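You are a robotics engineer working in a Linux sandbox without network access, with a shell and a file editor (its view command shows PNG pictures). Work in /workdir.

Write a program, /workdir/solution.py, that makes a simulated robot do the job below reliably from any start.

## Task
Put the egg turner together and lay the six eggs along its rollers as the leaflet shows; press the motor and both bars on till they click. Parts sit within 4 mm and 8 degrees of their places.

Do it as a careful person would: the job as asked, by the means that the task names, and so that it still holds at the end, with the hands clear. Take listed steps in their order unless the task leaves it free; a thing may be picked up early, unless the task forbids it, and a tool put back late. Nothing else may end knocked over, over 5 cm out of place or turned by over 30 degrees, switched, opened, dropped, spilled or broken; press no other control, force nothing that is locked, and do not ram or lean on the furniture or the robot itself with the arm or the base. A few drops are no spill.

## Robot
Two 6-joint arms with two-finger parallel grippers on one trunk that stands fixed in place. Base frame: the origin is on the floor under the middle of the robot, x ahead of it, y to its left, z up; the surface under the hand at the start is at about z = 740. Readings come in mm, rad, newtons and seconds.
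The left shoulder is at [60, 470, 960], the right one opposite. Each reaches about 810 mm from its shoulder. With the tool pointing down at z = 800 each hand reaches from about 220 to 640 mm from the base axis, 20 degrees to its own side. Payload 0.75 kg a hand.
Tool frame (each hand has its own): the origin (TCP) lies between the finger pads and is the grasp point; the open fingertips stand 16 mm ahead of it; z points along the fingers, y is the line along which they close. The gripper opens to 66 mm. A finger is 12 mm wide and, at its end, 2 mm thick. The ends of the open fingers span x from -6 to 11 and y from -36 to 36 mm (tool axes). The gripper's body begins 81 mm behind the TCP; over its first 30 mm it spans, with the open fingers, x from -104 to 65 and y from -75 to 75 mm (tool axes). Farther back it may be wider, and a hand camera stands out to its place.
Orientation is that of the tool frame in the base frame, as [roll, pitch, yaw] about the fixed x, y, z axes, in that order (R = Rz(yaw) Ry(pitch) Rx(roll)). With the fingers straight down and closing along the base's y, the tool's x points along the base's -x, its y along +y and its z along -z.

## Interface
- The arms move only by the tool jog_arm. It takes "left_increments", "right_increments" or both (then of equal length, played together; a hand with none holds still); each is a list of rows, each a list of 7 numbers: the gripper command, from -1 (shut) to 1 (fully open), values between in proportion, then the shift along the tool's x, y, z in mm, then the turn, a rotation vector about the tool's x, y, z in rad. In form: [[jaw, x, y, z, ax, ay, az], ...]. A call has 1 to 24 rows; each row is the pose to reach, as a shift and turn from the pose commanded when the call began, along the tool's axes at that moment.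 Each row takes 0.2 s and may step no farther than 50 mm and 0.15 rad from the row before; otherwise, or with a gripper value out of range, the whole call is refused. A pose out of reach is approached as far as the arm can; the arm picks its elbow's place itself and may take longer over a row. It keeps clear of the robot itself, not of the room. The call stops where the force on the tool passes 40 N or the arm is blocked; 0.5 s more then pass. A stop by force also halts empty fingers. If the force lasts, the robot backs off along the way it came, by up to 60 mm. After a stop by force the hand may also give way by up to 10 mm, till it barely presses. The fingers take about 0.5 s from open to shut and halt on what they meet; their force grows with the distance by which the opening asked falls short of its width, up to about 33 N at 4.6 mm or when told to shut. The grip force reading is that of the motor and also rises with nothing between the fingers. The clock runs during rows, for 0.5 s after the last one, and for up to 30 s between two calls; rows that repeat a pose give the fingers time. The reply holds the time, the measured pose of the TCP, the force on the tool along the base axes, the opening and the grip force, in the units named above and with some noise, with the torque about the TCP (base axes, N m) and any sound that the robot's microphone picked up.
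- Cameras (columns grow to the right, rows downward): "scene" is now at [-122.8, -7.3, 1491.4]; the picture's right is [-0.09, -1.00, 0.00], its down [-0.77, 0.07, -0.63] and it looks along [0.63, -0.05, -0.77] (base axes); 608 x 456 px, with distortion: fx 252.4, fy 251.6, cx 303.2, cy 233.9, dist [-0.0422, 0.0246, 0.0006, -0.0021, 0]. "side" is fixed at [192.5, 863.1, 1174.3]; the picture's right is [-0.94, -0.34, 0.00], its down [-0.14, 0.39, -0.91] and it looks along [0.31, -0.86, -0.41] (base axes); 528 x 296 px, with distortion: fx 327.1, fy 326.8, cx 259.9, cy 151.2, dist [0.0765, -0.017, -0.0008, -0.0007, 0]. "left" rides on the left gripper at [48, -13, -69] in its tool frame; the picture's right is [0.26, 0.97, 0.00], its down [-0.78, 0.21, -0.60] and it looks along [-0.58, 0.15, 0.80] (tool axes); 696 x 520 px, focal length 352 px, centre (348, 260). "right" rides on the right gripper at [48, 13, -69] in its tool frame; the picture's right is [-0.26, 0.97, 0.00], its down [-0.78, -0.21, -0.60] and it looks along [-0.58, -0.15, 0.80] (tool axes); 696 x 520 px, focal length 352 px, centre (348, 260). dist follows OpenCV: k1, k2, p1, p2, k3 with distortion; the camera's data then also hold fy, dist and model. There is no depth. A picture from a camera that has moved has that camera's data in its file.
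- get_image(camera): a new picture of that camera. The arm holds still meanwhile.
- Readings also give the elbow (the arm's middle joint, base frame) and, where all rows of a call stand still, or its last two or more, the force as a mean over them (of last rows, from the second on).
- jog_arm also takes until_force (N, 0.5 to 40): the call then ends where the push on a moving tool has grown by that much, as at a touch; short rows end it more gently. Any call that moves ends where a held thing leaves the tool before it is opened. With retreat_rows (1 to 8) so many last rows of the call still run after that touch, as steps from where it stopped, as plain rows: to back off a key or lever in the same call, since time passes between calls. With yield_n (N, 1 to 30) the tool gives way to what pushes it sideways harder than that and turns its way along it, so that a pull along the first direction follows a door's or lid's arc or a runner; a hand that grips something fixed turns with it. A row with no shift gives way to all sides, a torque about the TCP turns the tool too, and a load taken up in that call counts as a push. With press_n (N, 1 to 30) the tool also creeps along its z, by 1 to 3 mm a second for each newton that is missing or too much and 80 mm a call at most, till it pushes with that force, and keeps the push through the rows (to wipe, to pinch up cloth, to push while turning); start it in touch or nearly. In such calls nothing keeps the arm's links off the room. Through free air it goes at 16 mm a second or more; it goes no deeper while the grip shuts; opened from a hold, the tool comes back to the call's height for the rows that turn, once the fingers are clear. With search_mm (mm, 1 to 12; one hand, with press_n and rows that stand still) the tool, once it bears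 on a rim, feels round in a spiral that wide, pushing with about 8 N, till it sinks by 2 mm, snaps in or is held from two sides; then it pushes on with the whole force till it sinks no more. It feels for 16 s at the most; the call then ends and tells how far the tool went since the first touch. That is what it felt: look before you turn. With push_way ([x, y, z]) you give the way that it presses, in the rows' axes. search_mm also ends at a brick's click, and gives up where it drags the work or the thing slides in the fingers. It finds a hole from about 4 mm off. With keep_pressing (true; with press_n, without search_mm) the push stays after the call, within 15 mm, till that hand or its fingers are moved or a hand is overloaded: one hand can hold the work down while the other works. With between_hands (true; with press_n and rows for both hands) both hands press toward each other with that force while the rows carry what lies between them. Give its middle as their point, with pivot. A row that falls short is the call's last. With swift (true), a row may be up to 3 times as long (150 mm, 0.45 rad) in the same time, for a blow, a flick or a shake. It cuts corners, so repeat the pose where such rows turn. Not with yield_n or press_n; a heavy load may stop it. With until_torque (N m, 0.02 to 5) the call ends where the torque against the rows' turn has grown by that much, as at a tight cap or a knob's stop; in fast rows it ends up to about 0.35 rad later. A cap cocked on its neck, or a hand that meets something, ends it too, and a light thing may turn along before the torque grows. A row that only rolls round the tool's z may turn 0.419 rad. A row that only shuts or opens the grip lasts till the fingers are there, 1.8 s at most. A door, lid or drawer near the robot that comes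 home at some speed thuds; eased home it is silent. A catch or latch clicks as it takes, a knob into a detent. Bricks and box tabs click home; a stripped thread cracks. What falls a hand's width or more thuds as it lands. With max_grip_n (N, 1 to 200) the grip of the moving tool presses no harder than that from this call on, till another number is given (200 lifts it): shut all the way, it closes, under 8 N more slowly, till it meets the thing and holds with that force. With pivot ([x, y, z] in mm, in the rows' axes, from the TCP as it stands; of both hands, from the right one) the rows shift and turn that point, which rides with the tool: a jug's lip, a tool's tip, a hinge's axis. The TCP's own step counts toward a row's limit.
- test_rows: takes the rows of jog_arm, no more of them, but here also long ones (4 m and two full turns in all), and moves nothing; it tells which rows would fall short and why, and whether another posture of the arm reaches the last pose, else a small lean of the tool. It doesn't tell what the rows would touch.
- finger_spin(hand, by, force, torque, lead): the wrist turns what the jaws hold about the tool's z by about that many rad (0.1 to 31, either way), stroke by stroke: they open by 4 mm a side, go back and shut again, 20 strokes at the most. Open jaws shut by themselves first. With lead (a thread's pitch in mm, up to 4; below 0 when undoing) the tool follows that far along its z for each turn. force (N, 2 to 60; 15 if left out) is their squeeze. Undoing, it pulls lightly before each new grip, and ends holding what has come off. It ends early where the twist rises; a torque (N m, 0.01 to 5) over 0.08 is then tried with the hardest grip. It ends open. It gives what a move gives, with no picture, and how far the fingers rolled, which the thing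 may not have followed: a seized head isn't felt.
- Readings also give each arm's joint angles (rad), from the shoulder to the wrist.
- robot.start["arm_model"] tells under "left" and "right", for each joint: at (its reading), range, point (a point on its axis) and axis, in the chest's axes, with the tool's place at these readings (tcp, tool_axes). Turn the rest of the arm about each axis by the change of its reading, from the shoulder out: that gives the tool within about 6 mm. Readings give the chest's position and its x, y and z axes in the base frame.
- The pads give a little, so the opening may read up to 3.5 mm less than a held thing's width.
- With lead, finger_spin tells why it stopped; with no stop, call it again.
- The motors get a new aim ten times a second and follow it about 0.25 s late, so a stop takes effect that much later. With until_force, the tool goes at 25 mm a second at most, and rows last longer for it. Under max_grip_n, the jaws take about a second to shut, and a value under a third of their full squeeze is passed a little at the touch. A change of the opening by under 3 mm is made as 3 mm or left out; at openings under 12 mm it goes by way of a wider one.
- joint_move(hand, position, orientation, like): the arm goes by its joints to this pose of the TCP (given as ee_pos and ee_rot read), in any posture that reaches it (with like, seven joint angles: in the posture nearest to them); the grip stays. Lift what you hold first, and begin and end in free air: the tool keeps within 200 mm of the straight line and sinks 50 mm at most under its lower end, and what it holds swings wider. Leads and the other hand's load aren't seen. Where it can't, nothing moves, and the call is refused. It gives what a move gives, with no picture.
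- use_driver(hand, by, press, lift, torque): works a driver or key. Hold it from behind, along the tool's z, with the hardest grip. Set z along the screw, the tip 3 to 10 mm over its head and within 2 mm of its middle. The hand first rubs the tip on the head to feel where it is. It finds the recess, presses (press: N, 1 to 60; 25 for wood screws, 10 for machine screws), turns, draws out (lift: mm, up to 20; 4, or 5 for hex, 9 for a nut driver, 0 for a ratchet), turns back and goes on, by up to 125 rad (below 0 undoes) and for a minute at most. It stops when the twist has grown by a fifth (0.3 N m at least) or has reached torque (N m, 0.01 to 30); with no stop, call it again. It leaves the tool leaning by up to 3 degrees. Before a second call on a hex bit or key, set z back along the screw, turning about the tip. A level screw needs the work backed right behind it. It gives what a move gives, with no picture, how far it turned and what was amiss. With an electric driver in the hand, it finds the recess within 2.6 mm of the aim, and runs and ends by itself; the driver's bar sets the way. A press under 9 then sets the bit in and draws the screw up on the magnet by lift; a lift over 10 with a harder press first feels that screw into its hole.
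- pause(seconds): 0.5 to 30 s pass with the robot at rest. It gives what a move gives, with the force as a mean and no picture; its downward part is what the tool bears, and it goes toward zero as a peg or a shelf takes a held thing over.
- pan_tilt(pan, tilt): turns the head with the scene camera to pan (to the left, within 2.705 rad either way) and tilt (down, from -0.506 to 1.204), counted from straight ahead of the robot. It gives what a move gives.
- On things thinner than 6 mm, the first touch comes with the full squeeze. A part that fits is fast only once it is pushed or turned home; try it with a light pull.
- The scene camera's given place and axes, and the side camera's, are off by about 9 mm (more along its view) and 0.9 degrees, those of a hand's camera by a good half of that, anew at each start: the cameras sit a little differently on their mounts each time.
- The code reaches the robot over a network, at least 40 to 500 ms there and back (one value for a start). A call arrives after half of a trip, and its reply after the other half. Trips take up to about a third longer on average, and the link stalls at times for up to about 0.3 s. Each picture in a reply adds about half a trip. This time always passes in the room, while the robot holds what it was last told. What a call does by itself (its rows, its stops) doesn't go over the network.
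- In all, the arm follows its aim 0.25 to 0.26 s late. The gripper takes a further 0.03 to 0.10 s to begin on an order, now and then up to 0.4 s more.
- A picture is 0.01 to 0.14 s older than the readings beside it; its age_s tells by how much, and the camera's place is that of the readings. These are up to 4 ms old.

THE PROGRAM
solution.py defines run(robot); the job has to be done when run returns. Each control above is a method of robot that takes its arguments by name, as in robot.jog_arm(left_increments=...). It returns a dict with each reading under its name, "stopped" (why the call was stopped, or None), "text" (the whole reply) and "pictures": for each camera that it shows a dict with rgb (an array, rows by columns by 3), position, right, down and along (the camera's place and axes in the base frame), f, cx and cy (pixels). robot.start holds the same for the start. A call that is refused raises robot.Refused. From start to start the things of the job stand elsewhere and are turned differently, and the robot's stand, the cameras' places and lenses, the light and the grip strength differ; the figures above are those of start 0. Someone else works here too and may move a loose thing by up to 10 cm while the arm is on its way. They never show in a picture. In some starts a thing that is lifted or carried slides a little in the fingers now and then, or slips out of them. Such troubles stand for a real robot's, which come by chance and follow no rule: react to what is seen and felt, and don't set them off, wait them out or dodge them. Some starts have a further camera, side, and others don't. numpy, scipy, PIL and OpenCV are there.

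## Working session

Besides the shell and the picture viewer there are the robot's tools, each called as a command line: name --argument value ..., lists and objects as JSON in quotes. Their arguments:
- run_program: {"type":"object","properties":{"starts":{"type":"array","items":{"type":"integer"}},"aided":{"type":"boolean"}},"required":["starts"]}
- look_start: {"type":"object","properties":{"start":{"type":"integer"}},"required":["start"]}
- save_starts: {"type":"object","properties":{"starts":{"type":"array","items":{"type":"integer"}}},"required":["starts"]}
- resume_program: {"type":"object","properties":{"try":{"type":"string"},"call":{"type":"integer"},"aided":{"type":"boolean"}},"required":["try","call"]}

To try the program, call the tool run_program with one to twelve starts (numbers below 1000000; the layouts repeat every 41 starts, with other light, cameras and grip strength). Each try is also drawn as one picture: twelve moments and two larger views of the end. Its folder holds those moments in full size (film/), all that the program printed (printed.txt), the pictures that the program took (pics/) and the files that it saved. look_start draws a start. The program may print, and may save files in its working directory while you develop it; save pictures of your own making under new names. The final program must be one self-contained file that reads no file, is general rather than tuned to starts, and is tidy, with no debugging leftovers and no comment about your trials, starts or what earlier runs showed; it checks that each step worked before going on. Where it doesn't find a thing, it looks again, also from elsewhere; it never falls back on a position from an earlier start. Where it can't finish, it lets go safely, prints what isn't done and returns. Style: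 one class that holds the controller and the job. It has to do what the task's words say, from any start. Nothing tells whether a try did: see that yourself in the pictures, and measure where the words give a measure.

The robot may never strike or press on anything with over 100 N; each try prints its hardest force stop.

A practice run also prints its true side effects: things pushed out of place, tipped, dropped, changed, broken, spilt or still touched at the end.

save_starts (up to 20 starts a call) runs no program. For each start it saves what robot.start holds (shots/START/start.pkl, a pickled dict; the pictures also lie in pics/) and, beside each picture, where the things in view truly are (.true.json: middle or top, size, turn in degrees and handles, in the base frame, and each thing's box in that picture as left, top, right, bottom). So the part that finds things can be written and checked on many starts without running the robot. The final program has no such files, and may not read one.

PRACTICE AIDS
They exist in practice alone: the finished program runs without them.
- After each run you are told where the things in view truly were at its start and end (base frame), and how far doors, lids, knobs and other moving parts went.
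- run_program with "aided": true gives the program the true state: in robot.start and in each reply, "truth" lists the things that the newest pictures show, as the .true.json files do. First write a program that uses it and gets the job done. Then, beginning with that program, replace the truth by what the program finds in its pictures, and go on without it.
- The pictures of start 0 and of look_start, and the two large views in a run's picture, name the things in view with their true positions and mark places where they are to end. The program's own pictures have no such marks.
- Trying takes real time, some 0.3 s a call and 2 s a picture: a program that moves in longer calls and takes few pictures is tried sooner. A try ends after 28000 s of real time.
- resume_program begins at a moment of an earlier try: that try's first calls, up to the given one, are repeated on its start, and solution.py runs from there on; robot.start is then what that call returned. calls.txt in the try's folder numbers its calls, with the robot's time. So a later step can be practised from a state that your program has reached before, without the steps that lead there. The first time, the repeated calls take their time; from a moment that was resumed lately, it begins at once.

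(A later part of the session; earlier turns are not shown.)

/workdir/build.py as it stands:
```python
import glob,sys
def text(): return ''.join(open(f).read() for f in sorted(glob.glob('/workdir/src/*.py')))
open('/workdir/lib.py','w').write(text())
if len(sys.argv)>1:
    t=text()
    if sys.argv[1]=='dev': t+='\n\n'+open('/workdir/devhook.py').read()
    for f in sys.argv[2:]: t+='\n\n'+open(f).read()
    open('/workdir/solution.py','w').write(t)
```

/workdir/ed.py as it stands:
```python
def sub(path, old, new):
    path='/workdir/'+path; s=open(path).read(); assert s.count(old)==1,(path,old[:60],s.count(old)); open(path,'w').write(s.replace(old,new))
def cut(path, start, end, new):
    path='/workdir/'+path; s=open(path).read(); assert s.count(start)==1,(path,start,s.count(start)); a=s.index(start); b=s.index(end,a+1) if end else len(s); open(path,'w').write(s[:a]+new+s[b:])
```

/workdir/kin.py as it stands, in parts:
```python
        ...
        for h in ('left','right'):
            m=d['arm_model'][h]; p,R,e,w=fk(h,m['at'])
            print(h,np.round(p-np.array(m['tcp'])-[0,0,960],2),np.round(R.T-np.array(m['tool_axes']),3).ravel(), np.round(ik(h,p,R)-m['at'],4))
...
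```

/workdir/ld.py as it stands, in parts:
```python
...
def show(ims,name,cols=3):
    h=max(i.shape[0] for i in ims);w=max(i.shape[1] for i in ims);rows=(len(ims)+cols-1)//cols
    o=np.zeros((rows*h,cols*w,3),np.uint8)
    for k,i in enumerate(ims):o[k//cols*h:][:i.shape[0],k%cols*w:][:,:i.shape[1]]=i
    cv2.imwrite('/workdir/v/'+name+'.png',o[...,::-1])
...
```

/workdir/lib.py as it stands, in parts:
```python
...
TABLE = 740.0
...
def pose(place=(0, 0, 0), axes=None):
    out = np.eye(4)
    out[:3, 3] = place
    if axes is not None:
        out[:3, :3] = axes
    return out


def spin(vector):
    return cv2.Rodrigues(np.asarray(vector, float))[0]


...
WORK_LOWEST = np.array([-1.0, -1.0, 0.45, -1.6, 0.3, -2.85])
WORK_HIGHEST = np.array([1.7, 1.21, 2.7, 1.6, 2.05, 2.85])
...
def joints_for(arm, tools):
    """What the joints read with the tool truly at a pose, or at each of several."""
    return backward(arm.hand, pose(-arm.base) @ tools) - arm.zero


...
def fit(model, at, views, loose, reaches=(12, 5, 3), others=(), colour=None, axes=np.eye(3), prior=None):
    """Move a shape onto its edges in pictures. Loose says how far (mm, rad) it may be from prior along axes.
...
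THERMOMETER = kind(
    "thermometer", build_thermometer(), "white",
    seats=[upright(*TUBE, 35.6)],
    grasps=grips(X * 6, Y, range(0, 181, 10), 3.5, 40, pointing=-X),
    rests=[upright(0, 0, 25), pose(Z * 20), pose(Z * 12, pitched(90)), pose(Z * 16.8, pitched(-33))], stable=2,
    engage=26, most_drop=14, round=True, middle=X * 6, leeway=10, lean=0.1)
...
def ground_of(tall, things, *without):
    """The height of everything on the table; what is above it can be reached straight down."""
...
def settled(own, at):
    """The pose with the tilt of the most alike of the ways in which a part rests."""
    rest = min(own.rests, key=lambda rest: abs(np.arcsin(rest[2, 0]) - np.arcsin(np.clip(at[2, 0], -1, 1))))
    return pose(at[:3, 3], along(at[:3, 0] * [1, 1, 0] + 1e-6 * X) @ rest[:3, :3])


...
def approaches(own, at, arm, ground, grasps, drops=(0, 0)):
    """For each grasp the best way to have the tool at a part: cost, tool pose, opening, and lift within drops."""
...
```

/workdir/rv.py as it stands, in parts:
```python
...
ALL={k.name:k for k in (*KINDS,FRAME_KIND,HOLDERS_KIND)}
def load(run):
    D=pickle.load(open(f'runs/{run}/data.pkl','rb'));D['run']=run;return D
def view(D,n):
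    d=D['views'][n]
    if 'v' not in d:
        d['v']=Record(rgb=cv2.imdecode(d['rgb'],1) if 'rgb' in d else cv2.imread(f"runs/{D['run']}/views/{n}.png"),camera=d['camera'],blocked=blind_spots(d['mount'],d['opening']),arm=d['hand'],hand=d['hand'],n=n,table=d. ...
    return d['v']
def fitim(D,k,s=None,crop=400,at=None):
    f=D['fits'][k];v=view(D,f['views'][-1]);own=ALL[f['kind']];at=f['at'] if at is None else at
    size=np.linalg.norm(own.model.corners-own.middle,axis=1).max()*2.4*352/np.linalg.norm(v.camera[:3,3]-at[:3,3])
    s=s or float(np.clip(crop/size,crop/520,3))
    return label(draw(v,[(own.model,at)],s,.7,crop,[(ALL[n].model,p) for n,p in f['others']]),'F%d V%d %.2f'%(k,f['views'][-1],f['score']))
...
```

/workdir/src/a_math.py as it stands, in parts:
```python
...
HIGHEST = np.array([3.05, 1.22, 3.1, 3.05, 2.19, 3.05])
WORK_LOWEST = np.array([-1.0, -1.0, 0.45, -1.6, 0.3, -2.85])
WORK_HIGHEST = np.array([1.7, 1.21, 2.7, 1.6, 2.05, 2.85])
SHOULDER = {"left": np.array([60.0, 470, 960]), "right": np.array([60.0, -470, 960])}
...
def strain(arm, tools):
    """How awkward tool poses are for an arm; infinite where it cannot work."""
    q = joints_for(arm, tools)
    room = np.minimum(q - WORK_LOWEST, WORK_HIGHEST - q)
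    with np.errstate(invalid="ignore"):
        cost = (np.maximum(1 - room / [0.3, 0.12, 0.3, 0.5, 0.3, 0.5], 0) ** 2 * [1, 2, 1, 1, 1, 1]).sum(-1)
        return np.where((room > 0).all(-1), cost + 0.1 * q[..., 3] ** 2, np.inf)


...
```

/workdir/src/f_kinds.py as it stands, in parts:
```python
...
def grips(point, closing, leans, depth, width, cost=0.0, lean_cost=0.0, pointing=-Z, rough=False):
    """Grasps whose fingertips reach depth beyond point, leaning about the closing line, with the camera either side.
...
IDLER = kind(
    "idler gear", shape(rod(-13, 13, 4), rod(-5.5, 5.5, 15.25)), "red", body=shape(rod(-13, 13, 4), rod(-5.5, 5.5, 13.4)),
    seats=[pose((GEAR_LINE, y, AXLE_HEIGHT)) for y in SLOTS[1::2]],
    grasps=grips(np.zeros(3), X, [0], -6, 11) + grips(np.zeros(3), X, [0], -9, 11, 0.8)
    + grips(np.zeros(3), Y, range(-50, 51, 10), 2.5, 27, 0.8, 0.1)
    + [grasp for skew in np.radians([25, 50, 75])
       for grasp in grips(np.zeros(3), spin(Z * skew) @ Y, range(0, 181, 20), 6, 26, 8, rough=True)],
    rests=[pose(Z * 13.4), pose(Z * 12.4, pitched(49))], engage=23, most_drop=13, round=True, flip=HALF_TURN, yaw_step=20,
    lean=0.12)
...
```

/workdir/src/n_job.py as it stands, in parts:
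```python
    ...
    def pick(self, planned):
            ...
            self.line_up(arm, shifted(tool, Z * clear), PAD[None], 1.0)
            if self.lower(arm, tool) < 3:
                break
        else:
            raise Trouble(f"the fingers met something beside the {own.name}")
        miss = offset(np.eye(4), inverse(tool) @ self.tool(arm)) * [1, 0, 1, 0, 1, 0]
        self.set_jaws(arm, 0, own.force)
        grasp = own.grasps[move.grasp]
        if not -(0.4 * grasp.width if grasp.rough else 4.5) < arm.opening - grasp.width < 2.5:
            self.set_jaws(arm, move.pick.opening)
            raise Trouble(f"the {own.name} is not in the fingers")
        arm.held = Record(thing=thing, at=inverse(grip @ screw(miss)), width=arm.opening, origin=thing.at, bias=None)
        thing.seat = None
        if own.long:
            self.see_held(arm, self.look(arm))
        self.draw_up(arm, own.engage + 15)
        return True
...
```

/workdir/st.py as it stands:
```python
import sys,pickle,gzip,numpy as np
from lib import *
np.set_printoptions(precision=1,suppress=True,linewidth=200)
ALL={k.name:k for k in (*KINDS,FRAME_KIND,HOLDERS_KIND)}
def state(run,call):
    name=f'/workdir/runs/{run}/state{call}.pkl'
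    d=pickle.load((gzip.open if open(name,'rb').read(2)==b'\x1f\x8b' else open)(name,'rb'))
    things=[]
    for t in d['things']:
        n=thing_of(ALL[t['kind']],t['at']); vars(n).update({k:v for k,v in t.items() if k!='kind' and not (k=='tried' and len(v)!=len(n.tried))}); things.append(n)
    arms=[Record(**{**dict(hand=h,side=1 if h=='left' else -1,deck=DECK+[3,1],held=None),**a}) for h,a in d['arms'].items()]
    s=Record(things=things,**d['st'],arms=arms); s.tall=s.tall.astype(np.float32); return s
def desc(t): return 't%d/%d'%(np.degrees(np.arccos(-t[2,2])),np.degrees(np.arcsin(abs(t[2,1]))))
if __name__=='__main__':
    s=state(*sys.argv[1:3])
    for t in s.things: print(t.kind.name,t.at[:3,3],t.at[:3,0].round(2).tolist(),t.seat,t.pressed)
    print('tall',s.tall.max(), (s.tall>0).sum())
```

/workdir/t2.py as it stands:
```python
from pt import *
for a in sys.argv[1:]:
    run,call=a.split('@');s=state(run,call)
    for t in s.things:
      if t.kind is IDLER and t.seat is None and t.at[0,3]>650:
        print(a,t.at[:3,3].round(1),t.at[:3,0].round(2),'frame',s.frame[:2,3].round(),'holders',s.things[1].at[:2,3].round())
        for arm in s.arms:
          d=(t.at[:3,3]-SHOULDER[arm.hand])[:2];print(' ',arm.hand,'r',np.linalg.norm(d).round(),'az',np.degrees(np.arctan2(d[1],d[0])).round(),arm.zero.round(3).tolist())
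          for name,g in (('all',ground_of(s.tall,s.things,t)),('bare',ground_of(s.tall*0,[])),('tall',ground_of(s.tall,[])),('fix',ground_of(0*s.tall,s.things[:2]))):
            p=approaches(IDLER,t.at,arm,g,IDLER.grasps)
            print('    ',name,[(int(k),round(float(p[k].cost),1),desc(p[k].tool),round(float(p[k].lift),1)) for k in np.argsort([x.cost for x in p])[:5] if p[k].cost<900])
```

```bash
cd /workdir && sed -n '444,477p;834,861p' runs/035_start8/log.txt | grep -v "jog_arm\|miss" | cut -c1-200; grep SOLVE runs/035_start8/log.txt | tail -1 | cut -c1-250; sed -n '1407,1500p' runs/035_start1/log.txt | grep -v "miss" | cut -c1-180
```

```text
PLAN at call 161 idler gear move(left idler gear[684.1  80.1 756.9] [390.1 -62.4 761.4] g2 c15.2 pick7.3 o17 place0.6 l0.5) seatNone 6.0s
pick move(left idler gear[684.1  80.1 756.9] [390.1 -62.4 761.4] g2 c15.2 pick7.3 o17 place0.6 l0.5) seatNone (t=413)
  set_jaws left 66.00 (t=413)
  travel right <[ 300. -500.  990.] t0> (t=436)
  travel left <[623.4  89.3 865. ] t52> (t=443)
  glide left <[623.4  89.3 819.5] t52> (t=456)
  look V52
  see_part idler gear[631.1  51.4 755.4] [V52] 4 (t=459)
    refit F11 idler gear V52 s1.00 n29 [-0.5  1.8 -0.2] [ 2.3 -0.8  0.7]
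    see_idler_seat idler gear[630.6  53.3 755.2] <[631.1  51.4 755.4] t177> V52 
      -> False
    -> True
  SEEN True idler gear[630.6  53.3 755.2] x [0.3, 0.95, 0.01] seat None TRUE [631, 55, 753] yaw -16 tilt 0
  recognise idler gear[684.1  80.1 756.9] V52 (t=459)
    refit F12 idler gear V52 s0.93 n96 [ 0.3  1.  -1.1] [ 2.5 -0.3  2.2]
    see_part idler gear[684.1  80.1 756.9] [V52] 6 
      refit F13 idler gear V52 s0.93 n96 [ 0.3  1.  -1.1] [ 2.5 -0.3  2.2]
      see_idler_seat idler gear[689.3  80.8 753.4] <[684.1  80.1 756.9] t177> V52 
        -> False
      -> True
    SEEN True idler gear[689.3  80.8 753.4] x [0.09, 1.0, -0.0] seat None TRUE [684, 83, 753] yaw 176 tilt 10
    -> True
  -> False
PLAN at call 169 idler gear move(left idler gear[630.6  53.3 755.2] [390.1 -62.4 761.4] g2 c10.0 pick2.1 o23 place0.6 l0.5) seatNone 9.8s
PLAN at call 279 idler gear move(left idler gear[684.1  79.8 756.5] [390.1 -62.4 761.4] g2 c15.2 pick7.3 o18 place0.6 l0.5) seatNone 5.8s
pick move(left idler gear[684.1  79.8 756.5] [390.1 -62.4 761.4] g2 c15.2 pick7.3 o18 place0.6 l0.5) seatNone (t=722)
  set_jaws left 66.00 (t=722)
  travel right <[ 300. -500.  990.] t0> (t=747)
  travel left <[623.4  89.3 865. ] t52> (t=754)
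  glide left <[623.4  89.3 819. ] t52> (t=768)
  look V81
  recognise idler gear[684.1  79.8 756.5] V81 (t=770)
    refit F28 idler gear V81 s0.96 n94 [-0.4  1.1 -0.5] [ 3.2 -0.3  1.9]
    see_part idler gear[684.1  79.8 756.5] [V81] 6 
      refit F29 idler gear V81 s0.96 n94 [-0.4  1.1 -0.5] [ 3.2 -0.3  1.9]
      see_idler_seat idler gear[683.7  80.9 756. ] <[684.1  79.8 756.5] t176> V81 
        -> False
      -> True
    SEEN True idler gear[683.7  80.9 756. ] x [0.08, 1.0, 0.0] seat None TRUE [684, 83, 753] yaw 176 tilt 10
    -> True
  -> False
PLAN at call 287 idler gear None 6.0s
  SOLVE 54 [ 464.9 -102.8  740. ] [ 465.  -102.7  740. ] [(array([-12.5,  -1.8, -11.9,  44.6,  30. , -50. ]), array([ 1.4,  0.5, -1.9])), (array([  4.7,  -1.2,   3.7, -23.2,  -0.9, -79.1]), array([-1.4, -0.5,  0.4]))] res 2.4
PLAN at call 498 idler gear move(left idler gear[662.2  77.9 754.9] [431.5 -74.6 761.4] g41 c53.3 pick37.3 o31 place1.7 l3.8) seatNone 4.7s
pick move(left idler gear[662.2  77.9 754.9] [431.5 -74.6 761.4] g41 c53.3 pick37.3 o31 place1.7 l3.8) seatNone (t=1397)
  set_jaws left 66.00 (t=1397)
    #499 jog_arm l 1 F [ 1.1 -0.1 -0.1] w 66.0 0.0  
  travel right <[ 300. -500.  990.] t0> (t=1418)
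    #500 jog_arm r 15 F [6.4 0.1 1.3] w 65.5 0.0  
    #501 jog_arm r 14 F [ 4.6 -1.2  2. ] w 65.5 0.1  
  travel left <[622.  98. 865.] t46> (t=1426)
    #502 jog_arm l 23 F [-4.7  1.7 -0.1] w 66.0 0.0  
    #503 jog_arm l 22 F [-4.1  3.7  1. ] w 66.0 0.3  
  glide left <[622.   98.  812.5] t46> (t=1436)
    #504 jog_arm l 9 F [ 0.8 -0.2  2. ] w 66.0 0.0  
  look V154
  recognise idler gear[662.2  77.9 754.9] V154 (t=1439)
    refit F36 idler gear V154 s0.69 n103 [ 1.4 -0.5 -2.5] [-0.5  6.7 -1.6]
    see_part idler gear[662.2  77.9 754.9] [V154] 6 
      refit F37 idler gear V154 s0.69 n103 [ 1.4 -0.5 -2.5] [-0.5  6.7 -1.6]
      see_idler_seat idler gear[661.3  77.6 753.4] <[662.2  77.9 754.9] t176> V154 
        -> False
      -> True
    SEEN True idler gear[661.3  77.6 753.4] x [-1.0, -0.01, -0.0] seat None TRUE [655, 84, 753] yaw -90 tilt 0
    -> True
  travel left <[657.9  79.2 796.3] t40> (t=1439)
    #506 jog_arm l 16 F [-9.1  6.9  1.9] w 66.0 0.0  
  look V155
  see_part idler gear[661.3  77.6 753.4] [V154,V155] 2 (t=1445)
    refit F38 idler gear V155 s0.68 n206 [2.3 0.4 0.3] [-0.   1.2 -0.1]
    see_idler_seat idler gear[664.3  77.9 753.4] <[661.3  77.6 753.4] t179> V155 
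      -> False
    -> True
  SEEN True idler gear[664.3  77.9 753.4] x [-1.0, -0.01, 0.0] seat None TRUE [655, 84, 753] yaw -90 tilt 0
  set_jaws left 30.00 (t=1445)
    #508 jog_arm l 1 F [-7.   4.5  1.4] w 29.9 0.1  
  line_up left <[660.9  79.5 787.3] t39> [[ 3.5  0.  16. ]] 1.00 (t=1446)
    glide left <[660.9  79.5 791.8] t39> 
      #509 jog_arm l 5 F [-10.1   6.    1.5] w 29.9 0.0  
  lower left <[660.9  79.5 763.3] t39> (t=1448)
    glide left <[660.9  79.5 763.3] t39> 
      #510 jog_arm l 9 F [-1.8  2.2  1.7] w 29.9 0.0  
    glide left <[660.9  79.5 759.8] t39> 
      #511 jog_arm l 5 F [-9.2  7.1  3.9] w 29.9 0.1  
    -> -2.20
  set_jaws left 0 200 (t=1453)
    #512 jog_arm l 1 F [-3.7  3.7  4.7] w 25.5 30.0  
  glide left <[659.7  78.7 799. ] t40> (t=1454)
    #513 jog_arm l 10 F [ 7.4 -6.1 -3. ] w 25.5 30.3  
  -> True
place left <[431.5 -74.6 761.4] t180> None (t=1457)
  glide left <[658.7  77.9 865. ] t39> (t=1457)
    #514 jog_arm l 10 F [ 4.1 -3.9 -3.2] w 25.5 30.5  
  travel left <[427.6 -73.8 865. ] t37> (t=1460)
    #515 jog_arm l 21 F [ 2.3 -4.  -1.6] w 25.5 29.9  
  glide left <[427.6 -73.8 827.3] t37> (t=1465)
    #516 jog_arm l 9 F [ 0.1 -0.1  1.3] w 25.5 29.9  
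  look V156
  see_held left V156 (t=1468)
    refit F39 idler gear V156 s0.70 n64 [-1.2  0.3  0.6] [0.  0.1 0.2]
  travel left <[428.8 -74.1 800.6] t37> (t=1468)
    #518 jog_arm l 5 F [-1.6  3.   1.1] w 25.5 29.9  
  look V157
  see_held left V157 (t=1471)
    refit F40 idler gear V157 s0.70 n64 [ 0.1 -0.1  0. ] [0.  0.1 0.2]
  line_up left <[428.7 -74.  792.6] t37> arr 0.70 (t=1471)
    glide left <[428.7 -74.  797.1] t37> 
      #520 jog_arm l 4 F [-0.8  2.   1. ] w 25.5 29.8  
  lower left <[428.7 -74.  772.3] t37> (t=1474)
    glide left <[428.7 -74.  772.3] t37> 
      #521 jog_arm l 8 F [-3.4  6.7  2.5] w 25.5 29.9  
    -> -1.16
  set_jaws left 38.97 (t=1476)
    #522 jog_arm l 1 F [-3.6  8.1  2.6] w 38.4 0.1  
  glide left <[427.7 -73.3 826.8] t37> (t=1477)
    #523 jog_arm l 13 F [ 0.2 -0.2 -3. ] w 38.4 0.1  
  set_jaws left 66.00 (t=1481)
    #524 jog_arm l 1 F [ 2.  -3.9 -2.8] w 66.0 0.0  
  look V158
  see_part idler gear[431.5 -74.6 761.4] [V158] 4 (t=1482)
    refit F41 idler gear V158 s0.45 n98 [-1.9  1.   2. ] [-0.1 -8.3  2.5]
    see_idler_seat idler gear[431.5 -74.6 761.4] <[431.5 -74.6 761.4] t179> V158 
```

View /workdir/v/a.png

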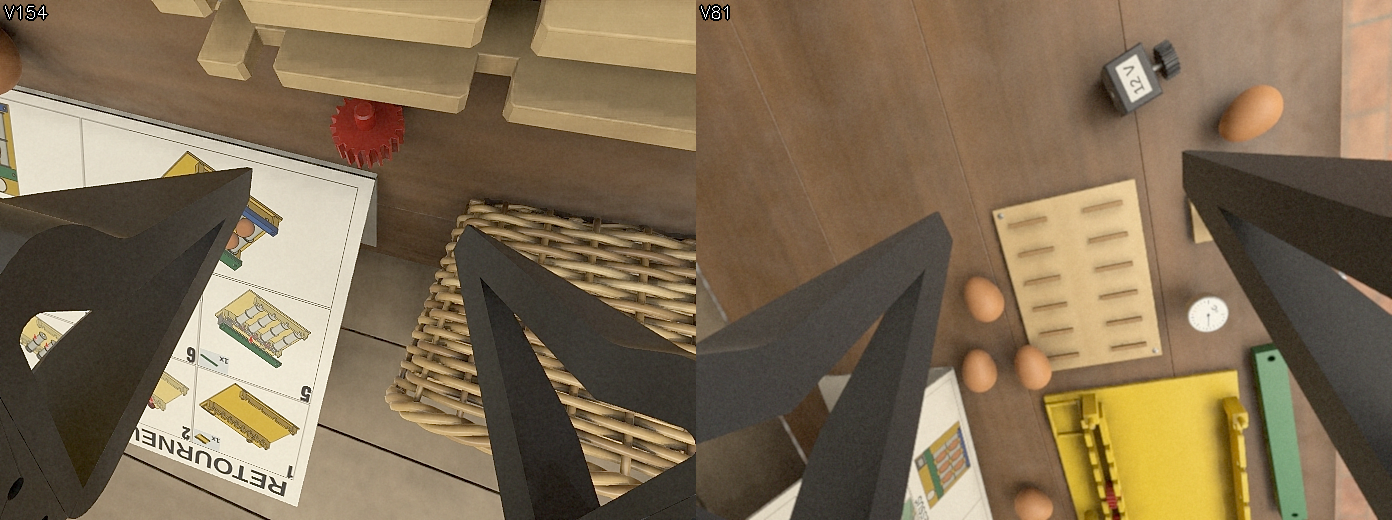

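```bash
cd /workdir && python - <<'EOF'
import pickle
s=pickle.load(open('shots/0/start.pkl','rb'))
m=s['arm_model']['left']
print([j['range'] for j in (m['joints'] if isinstance(m,dict) and 'joints' in m else m)])
from ed import *
sub('src/f_kinds.py','''    + [grasp for skew in np.radians([25, 50, 75])
       for grasp in grips(np.zeros(3), spin(Z * skew) @ Y, range(0, 181, 20), 6, 26, 8, rough=True)],
''','''    + [grasp for skew, depth, width, cost in ((25, 6, 26, 8), (50, 6, 26, 8), (75, 6, 26, 8), (10, 0, 26, 14), (35, 0, 26, 16),
                                              (75, -8, 14, 12), (58, -7, 18, 18))
       for grasp in grips(np.zeros(3), spin(Z * np.radians(skew)) @ Y, range(10, 180, 20), depth, width, cost, rough=True)],
''')
sub('src/n_job.py','-(0.4 * grasp.width if','-(0.65 * grasp.width if')
EOF
python build.py; cat > t3.py <<'EOF'
from pt import *
s=state('035_start8',225);arm=s.arms[0];g=ground_of(s.tall*0,[])
for rest in IDLER.rests:
  row=[]
  for ang in range(0,181,15):
    out=None
    for r in range(770,700,-4):
        at=pose([60+r*np.cos(-.55),470+r*np.sin(-.55),TABLE],spin(Z*(-.55+np.radians(ang))))@rest
        p=approaches(IDLER,at,arm,g,IDLER.grasps);c=np.array([x.cost+y.cost for x,y in zip(p,IDLER.grasps)])
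        if c.min()<45: out=(ang,r,int(c.argmin()),int(c.min()));break
    row.append(out)
  print(row)
EOF
time python t3.py; python t2.py 035_start8@225 035_start1@236 035_start1@73 | grep -v "bare\|tall\|fix"
```

```text
[(0, 734, 24, 6), (15, 738, 5, 6), (30, 738, 22, 38), (45, 734, 40, 16), (60, 734, 79, 13), (75, 746, 2, 6), (90, 742, 3, 5), (105, 746, 2, 6), (120, 734, 72, 13), (135, 734, 31, 16), (150, 738, 7, 38), (165, 734, 4, 8), (180, 734, 5, 6)]
[(0, 710, 35, 30), (15, 726, 35, 15), (30, 730, 35, 13), (45, 734, 34, 16), (60, 730, 33, 15), (75, 734, 54, 33), (90, 730, 52, 13), (105, 734, 11, 36), (120, 738, 12, 22), (135, 734, 14, 6), (150, 734, 26, 13), (165, 734, 14, 6), (180, 738, 15, 9)]
035_start8@225 [689.3  80.8 753.4] [ 0.1  1.  -0. ] frame [ 464. -102.] holders [ 465. -103.]
  left r 740.0 az -32.0 [-0.012, -0.002, -0.012, 0.045, 0.03, -0.05]
     all []
  right r 836.0 az 41.0 [0.005, -0.001, 0.004, -0.023, -0.001, -0.079]
     all []
035_start1@236 [662.5  77.9 754.7] [1.  0.  0.1] frame [ 470. -155.] holders [ 471. -155.]
  left r 719.0 az -33.0 [0.008, 0.001, -0.007, -0.007, -0.039, 0.106]
     all [(19, 83.4, 't39/29', 6.9), (10, 83.4, 't39/29', 6.9), (18, 83.6, 't39/29', 6.9), (11, 83.6, 't39/29', 6.9), (41, 88.5, 't45/2', 7.7)]
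  right r 814.0 az 42.0 [0.031, 0.009, -0.005, -0.12, -0.006, -0.049]
     all []
035_start1@73 [662.3  77.7 754.6] [1.  0.1 0.1] frame [ 471. -155.] holders [ 471. -155.]
  left r 719.0 az -33.0 [0.008, 0.001, -0.007, -0.007, -0.039, 0.106]
     all [(41, 49.1, 't47/4', 3.8), (19, 68.6, 't38/29', 5.4), (10, 68.6, 't38/29', 5.4), (60, 105.8, 't37/8', 9.3), (61, 108.1, 't43/3', 9.7)]
  right r 814.0 az 42.0 [0.031, 0.009, -0.005, -0.12, -0.006, -0.049]
     all []Traceback (most recent call last):
  File "<stdin>", line 4, in <module>
TypeError: string indices must be integers, not 'str'

real	0m2.580s
user	0m2.677s
sys	0m0.104s
```

```bash
cd /workdir && python - <<'EOF'
import pickle,re
s=pickle.load(open('shots/0/start.pkl','rb'))
print(re.findall(r"'range': \[[^\]]*\]",str(s['arm_model']['left'])))
from ed import *
sub('src/f_kinds.py','''    + [grasp for skew in np.radians([25, 50, 75])
       for grasp in grips(np.zeros(3), spin(Z * skew) @ Y, range(0, 181, 20), 6, 26, 8, rough=True)],
''','''    + [grasp for skew, depth, width, cost in ((25, 6, 26, 8), (50, 6, 26, 8), (75, 6, 26, 8), (10, 0, 26, 14), (35, 0, 26, 16),
                                              (75, -8, 14, 12), (58, -7, 18, 18))
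       for grasp in grips(np.zeros(3), spin(Z * np.radians(skew)) @ Y, range(10, 180, 20), depth, width, cost, rough=True)],
''')
sub('src/n_job.py','-(0.4 * grasp.width if','-(0.65 * grasp.width if')
import glob
mx=[]
for f in glob.glob('runs/03[345]_*/data.pkl'):
    D=pickle.load(open(f,'rb')); mx.append(max(v['read'][1] for v in D['views']))
print(sorted(round(float(x),3) for x in mx)[-8:])
EOF
python build.py; python t3.py; python t2.py 035_start8@225 035_start1@236 035_start1@73 | grep -v "bare\|tall\|fix\|right\|\[\]"
```

```text
["'range': [[-3.05433, 3.05433]"]
[1.141, 1.144, 1.145, 1.149, 1.151, 1.153, 1.173, 1.179]
[(0, 742, 85, 22), (15, 738, 5, 6), (30, 742, 142, 24), (45, 746, 146, 23), (60, 750, 122, 23), (75, 750, 121, 18), (90, 746, 132, 17), (105, 750, 128, 18), (120, 750, 127, 23), (135, 746, 139, 23), (150, 742, 143, 24), (165, 738, 84, 19), (180, 742, 85, 22)]
[(0, 730, 89, 20), (15, 738, 88, 20), (30, 738, 86, 24), (45, 738, 107, 22), (60, 738, 105, 21), (75, 738, 101, 22), (90, 746, 142, 24), (105, 746, 125, 20), (120, 750, 116, 24), (135, 746, 120, 19), (150, 750, 117, 21), (165, 742, 134, 24), (180, 742, 134, 25)]
035_start8@225 [689.3  80.8 753.4] [ 0.1  1.  -0. ] frame [ 464. -102.] holders [ 465. -103.]
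  left r 740.0 az -32.0 [-0.012, -0.002, -0.012, 0.045, 0.03, -0.05]
     all [(126, 14.7, 't44/13', 0.2), (124, 34.5, 't46/10', 2.2), (150, 48.5, 't51/27', 3.4), (122, 70.3, 't48/5', 5.8), (149, 92.6, 't43/29', 7.9)]
035_start1@236 [662.5  77.9 754.7] [1.  0.  0.1] frame [ 470. -155.] holders [ 471. -155.]
  left r 719.0 az -33.0 [0.008, 0.001, -0.007, -0.007, -0.039, 0.106]
     all [(95, 5.7, 't41/13', 0.0), (148, 5.9, 't39/1', 0.0), (149, 6.9, 't39/1', 0.0), (113, 8.5, 't39/2', 0.3), (124, 12.0, 't42/18', 0.0)]
035_start1@73 [662.3  77.7 754.6] [1.  0.1 0.1] frame [ 471. -155.] holders [ 471. -155.]
  left r 719.0 az -33.0 [0.008, 0.001, -0.007, -0.007, -0.039, 0.106]
     all [(95, 6.3, 't39/13', 0.0), (113, 6.3, 't38/3', 0.0), (148, 6.4, 't38/0', 0.0), (41, 11.6, 't41/11', 0.0), (149, 11.8, 't45/4', 0.0)]
```

```bash
cd /workdir && python - <<'EOF'
import pickle,re
s=pickle.load(open('shots/0/start.pkl','rb'))
print(s['arm_model']['left']['range'],s['arm_model']['left'].keys())
EOF
grep -h "joints allow" -r runs/02*_start*/calls.txt 2>/dev/null | head -2 | cut -c1-300; python - <<'EOF'
from pt import *
import lib
s=state('035_start8',225);arm=s.arms[0];g=ground_of(s.tall*0,[])
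def env():
    row=[]
    for ang in range(0,91,15):
        out=None
        for r in range(770,700,-2):
            at=pose([60+r*np.cos(-.55),470+r*np.sin(-.55),TABLE],spin(Z*(-.55+np.radians(ang))))@IDLER.rests[0]
            p=approaches(IDLER,at,arm,g,IDLER.grasps);c=np.array([x.cost+y.cost for x,y in zip(p,IDLER.grasps)])
            if c.min()<45: out=(r,desc(p[c.argmin()].tool));q=joints_for(arm,p[c.argmin()].tool);break
        row.append(out)
    print(row,q.round(2).tolist())
env()
lib.WORK_HIGHEST[1]=1.23;env()
lib.WORK_LOWEST[4]=.2;env()
lib.MOST_TILT=1.1;env()
EOF
```

```text
[[-3.05433, 3.05433], [-1.81514, 1.22173], [0.0, 0.0], [0.03491, 3.10669], [-3.05433, 3.05433], [-1.8326, 2.19911], [-3.05433, 3.05433]] dict_keys(['at', 'range', 'point', 'axis', 'slides', 'tcp', 'tool_axes'])
[(742, 't49/0'), (740, 't49/7'), (742, 't47/24'), (748, 't56/3'), (750, 't52/12'), (750, 't49/14'), (748, 't47/9')] [0.58, 1.2, 0.75, -0.21, 0.35, -2.67]
[(746, 't49/7'), (744, 't50/7'), (746, 't53/22'), (752, 't47/24'), (754, 't52/12'), (754, 't49/0'), (754, 't52/5')] [0.52, 1.23, 0.73, 0.47, 0.31, -0.7]
[(746, 't49/7'), (750, 't51/29'), (748, 't54/14'), (758, 't53/22'), (754, 't53/9'), (758, 't53/9'), (758, 't52/0')] [0.56, 1.22, 0.74, -0.05, 0.24, 0.06]
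[(746, 't49/7'), (750, 't51/29'), (748, 't54/14'), (758, 't53/22'), (758, 't61/7'), (758, 't53/9'), (758, 't52/0')] [0.56, 1.22, 0.74, -0.05, 0.24, 0.06]
```

```bash
cd /workdir && python - <<'EOF'
from ed import *
sub('src/a_math.py','-1.6, 0.3, -2.85])','-1.6, 0.25, -2.85])')
sub('src/a_math.py','[1.7, 1.21, 2.7,','[1.7, 1.228, 2.7,')
sub('src/a_math.py','[0.3, 0.12, 0.3, 0.5, 0.3, 0.5], 0) ** 2 * [1, 2, 1, 1, 1, 1]','[0.3, 0.14, 0.3, 0.5, 0.35, 0.5], 0) ** 2 * [1, 3, 1, 1, 1.5, 1]')
EOF
python build.py; cat lg2.sh; ./lg2.sh 035_start13 165 178 | cut -c1-170; grep "FOUND dial\|FOUND therm\|PLAN.*therm" runs/035_start13/log.txt | cut -c1-170
```

```text
#!/bin/bash
sed -n "/PLAN at call $2 /,/PLAN at call $3 /p" runs/$1/log.txt | sed 's/^ *//' | grep -v "^see_\|^-> \|^look\|^set_jaws" | sed 's/  */ /g; s/\[ /[/g; s/stops so far.*//' | cut -c1-${W:-220}
PLAN at call 165 idler gear move(left idler gear[635.9 121.9 754.1] [422.8 -19.1 761.4] g11 c10.9 pick2.9 o43 place0.5 l0.5) seatNone 5.9s
pick move(left idler gear[635.9 121.9 754.1] [422.8 -19.1 761.4] g11 c10.9 pick2.9 o43 place0.5 l0.5) seatNone (t=385)
#166 jog_arm l 1 F [0.4 0.1 0.1] w 66.0 0.1 
glide right <[521.2 -86.3 865. ] t14> (t=392)
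#167 jog_arm r 5 F [-0.4 -0.3 -3.5] w 65.5 0.0 
miss [0.4 0.4 2.2] [3.9 -3.7 1. ]
travel right <[300. -500. 990.] t0> (t=394)
#168 jog_arm r 22 F [6.8 1.4 0. ] w 65.5 0.1 
#169 jog_arm r 22 F [4.7 -1. 0.8] w 65.5 0.1 
miss [0.7 0.5 0.4] [-1. 0.8 4.1]
travel left <[621.9 148.7 865. ] t28> (t=404)
#170 jog_arm l 20 F [-4.7 0.2 -0.9] w 66.0 0.0 
#171 jog_arm l 19 F [-8.3 4.4 0.7] w 66.0 0.1 
miss [-1.4 -0.2 0.2] [2.9 0.7 -2.4]
glide left <[621.9 148.7 815.6] t28> (t=413)
#172 jog_arm l 9 F [-1.6 -0.1 1.8] w 66.0 0.0 
miss [-2.2 1.4 -2.1] [-0.3 -2.8 -1.5]
recognise idler gear[635.9 121.9 754.1] V42 (t=415)
refit F21 idler gear V42 s0.73 n103 [1.3 -1.2 -2. ] [1.1 2. 3.9]
refit F22 idler gear V42 s0.73 n103 [1.3 -1.2 -2. ] [1.1 2. 3.9]
SEEN True idler gear[636.2 121.5 753.6] x [-0.91, 0.42, -0.04] seat None TRUE [640, 119, 753] yaw 64 tilt 0
travel left <[635.3 123.9 796.8] t23> (t=415)
#174 jog_arm l 13 F [-10.4 5.9 1.3] w 66.0 0.0 
miss [-0.7 1. -2.7] [0.1 4.4 2.8]
refit F23 idler gear V43 s0.61 n202 [0.1 0.3 -0.1] [0.3 0.7 -0.3]
SEEN True idler gear[636.2 121.9 753.4] x [-0.91, 0.42, -0.0] seat None TRUE [640, 119, 753] yaw 64 tilt 0
#176 jog_arm l 1 F [-6.6 4. 1.1] w 41.0 0.0 
line_up left <[635.8 124.1 787.7] t21> [[3.5 0. 16. ]] 1.00 (t=421)
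glide left <[635.8 124.1 792.2] t21> 
#177 jog_arm l 4 F [-8.4 3.6 4.8] w 41.0 0.0 
!! the left hand met something on its way
!! the left hand met something on its way
!! the left hand met something on its way
!! STEP Trouble the left hand met something on its way 
glide left <[635. 123.8 865. ] t23> (t=422)
#178 jog_arm l 11 F [3.7 -0.9 -1.2] w 41.0 0.0 
miss [-0.6 0.4 3.5] [-0.3 -1. -2.5]
PLAN at call 178 idler gear move(left idler gear[636.2 121.9 753.4] [423.1 -59.1 761.4] g9 c12.6 pick4.3 o37 place1.0 l0.5) seatNone 6.6s
  FOUND thermometer[ 405.  -437.   765.2] x [0.05, 0.0, 1.0] TRUE [406, -438, 758] yaw 88 tilt 0
PLAN at call 594 thermometer move(right thermometer[ 405.  -437.   765.2] [558.4 -23.5 775.6] g7 c2.8 pick0.8 o52 place2.0 l10.3) seat0 0.1s
PLAN at call 622 thermometer None 1.8s
  FOUND thermometer[559.2 -23.4 773.9] x [0.0, -0.01, 1.0] TRUE [561, -26, 769] yaw -115 tilt 0
PLAN at call 676 thermometer move(right thermometer[559.2 -23.4 773.9] [557.9 -23.8 775.6] g7 c44.5 pick42.5 o44 place2.0 l10.3) seat0 1.1s
```

```bash
cd /workdir && ./lg2.sh 035_start13 594 622 | grep -v "^miss\|jog_arm" | tail -22| cut -c1-170;  ./lg2.sh 035_start13 676 7 | grep -v "^miss" | head -60| cut -c1-170 | grep "refit\|SEEN\|PLAN\|!!"
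```

```text
place right <[558.4 -23.5 775.6] t90> 0 (t=1290)
glide right <[413.6 -432.9 865. ] t30> (t=1290)
travel right <[547.9 -25. 865. ] t29> (t=1293)
glide right <[547.9 -25. 851.9] t29> (t=1302)
refit F114 thermometer V113 s0.88 n58 [-0.3 -0.2 -0.6] [-0.1 0. 0. ]
travel right <[548. -25. 826.5] t29> (t=1304)
refit F115 thermometer V114 s0.86 n57 [0.1 -0. 0. ] [-0.1 -0. 0. ]
line_up right <[547.8 -25. 818.5] t29> arr 0.70 (t=1306)
glide right <[547.8 -25. 823. ] t29> 
glide right <[547.8 -25. 821.5] t29> 
glide right <[547.8 -25. 820. ] t29> 
lower right <[547.8 -25. 800.9] t29> (t=1310)
glide right <[547.8 -25. 800.9] t29> 
glide right <[547.8 -25. 799.9] t29> 
glide right <[548.3 -25.9 851.4] t29> (t=1315)
refit F116 thermometer V115 s0.97 n107 [-1.8 -1.1 -2.6] [-6.9 1.9 -0.4]
SEEN True thermometer[556.3 -24.8 773. ] x [0.03, 0.12, 0.99] seat None TRUE [561, -26, 769] yaw -115 tilt 0
recognise thermometer[556.3 -24.8 773. ] V115 (t=1319)
refit F117 thermometer V115 s0.98 n107 [-0.1 -0.1 -0.1] [-0.6 0.3 0. ]
refit F118 thermometer V115 s0.98 n107 [-0.1 -0.1 -0.1] [-0.6 0.3 0. ]
SEEN True thermometer[556.2 -24.9 772.9] x [0.04, 0.13, 0.99] seat None TRUE [561, -26, 769] yaw -115 tilt 0
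PLAN at call 622 thermometer None 1.8s
PLAN at call 676 thermometer move(right thermometer[559.2 -23.4 773.9] [557.9 -23.8 775.6] g7 c44.5 pick42.5 o44 place2.0 l10.3) seat0 1.1s
refit F119 thermometer V134 s0.95 n107 [-1. -1. -1.] [-5.6 -3.4 -0.2]
refit F120 thermometer V134 s0.95 n107 [-1. -1. -1.] [-5.6 -3.4 -0.2]
SEEN True thermometer[558.2 -24.3 772.8] x [-0.06, 0.09, 0.99] seat 0 TRUE [561, -26, 769] yaw -115 tilt 0
refit F121 thermometer V135 s0.91 n82 [0.7 0.4 2. ] [6.4 2. 0.4]
SEEN True thermometer[558.4 -23.7 775.6] x [0.0, -0.0, 1.0] seat 0 TRUE [561, -26, 769] yaw -115 tilt 0
PLAN at call 695 egg move(right egg[409.1 -279.5 759.5] [470.2 -28.8 787. ] g8 c0.7 pick0.0 o52 place0.7 l1.0) seat2 2.7s
refit F122 frame V137 s0.66 n210 [-1.5 -0.5 0. ] [-0. -0. 0.2]
refit F123 egg V137 s1.00 n68 [-0.3 -0.1 0.4] [0. -0. -2.]
refit F124 egg V137 s1.00 n68 [-0.3 -0.1 0.4] [0. -0. -2.]
SEEN True egg[408.9 -279.6 759.8] x [-0.99, 0.07, -0.09] seat None TRUE [410, -280, 759] yaw 86 tilt 14 pitch 4
refit F125 egg V137 s1.00 n68 [-0. 0. 0.] [-0.1 -1.2 0.1]
refit F126 egg V138 s1.00 n70 [0.2 0.1 -0.2] [-0.7 -6.5 2.2]
refit F127 egg V139 s1.00 n130 [-0.2 0.1 -0.2] [0. 0.1 -0. ]
SEEN True egg[408.6 -279.5 759.5] x [-0.97, 0.06, -0.24] seat None TRUE [410, -280, 759] yaw 86 tilt 14 pitch 4
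```

```bash
cd /workdir && python - <<'EOF'
from rv import *
D=load('035_start13');ims=[]
for k in (116,119,121):
    f=D['fits'][k];v=view(D,f['views'][-1]);others=[(ALL[n].model,p) for n,p in f['others']]
    ims.append(fitim(D,k,crop=400))
    at=f['at'];ray=v.camera[:3,3]-at[:3,3]
    start=pose(at[:3,3]+ray*(775.6-at[2,3])/ray[2],settled(THERMOMETER,at)[:3,:3])
    r=fit(THERMOMETER.model,start,[v],(3,3,.1,.003,.003,.1),(5,3,3),others);print(k,f['score'],r.score,r.sharp,r.at[:3,3],fit(THERMOMETER.model,at,[v],(3,3,.1,.003,.003,.1),(3,),others).sharp)
    f['score']=r.score;ims.append(fitim(D,k,crop=400,at=r.at))
show(ims,'a',3)
EOF
sed -n '/^def build_thermometer/,/^def /p' src/d_models.py
```

```text
116 0.9719626168224299 0.6973684210526315 0.30679707103586823 [555.85 -24.07 775.61] 0.6563532480964483
119 0.9532710280373832 0.8504672897196262 0.47009291042048895 [556.92 -23.8  775.6 ] 0.5931778342171862
121 0.9146341463414634 0.9146341463414634 0.6407424602786551 [558.4  -23.73 775.6 ] 0.7304403362504249
def build_thermometer():
    return shape(rod(-25, 0, 3.9), lathe([(0, 20), (11, 20), (12, 19)], rims=[(0, 20), (12, 18.7)], smooth=True),
                 marks=[circle(np.eye(4), 12, 1.3)])


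def build_egg():
```

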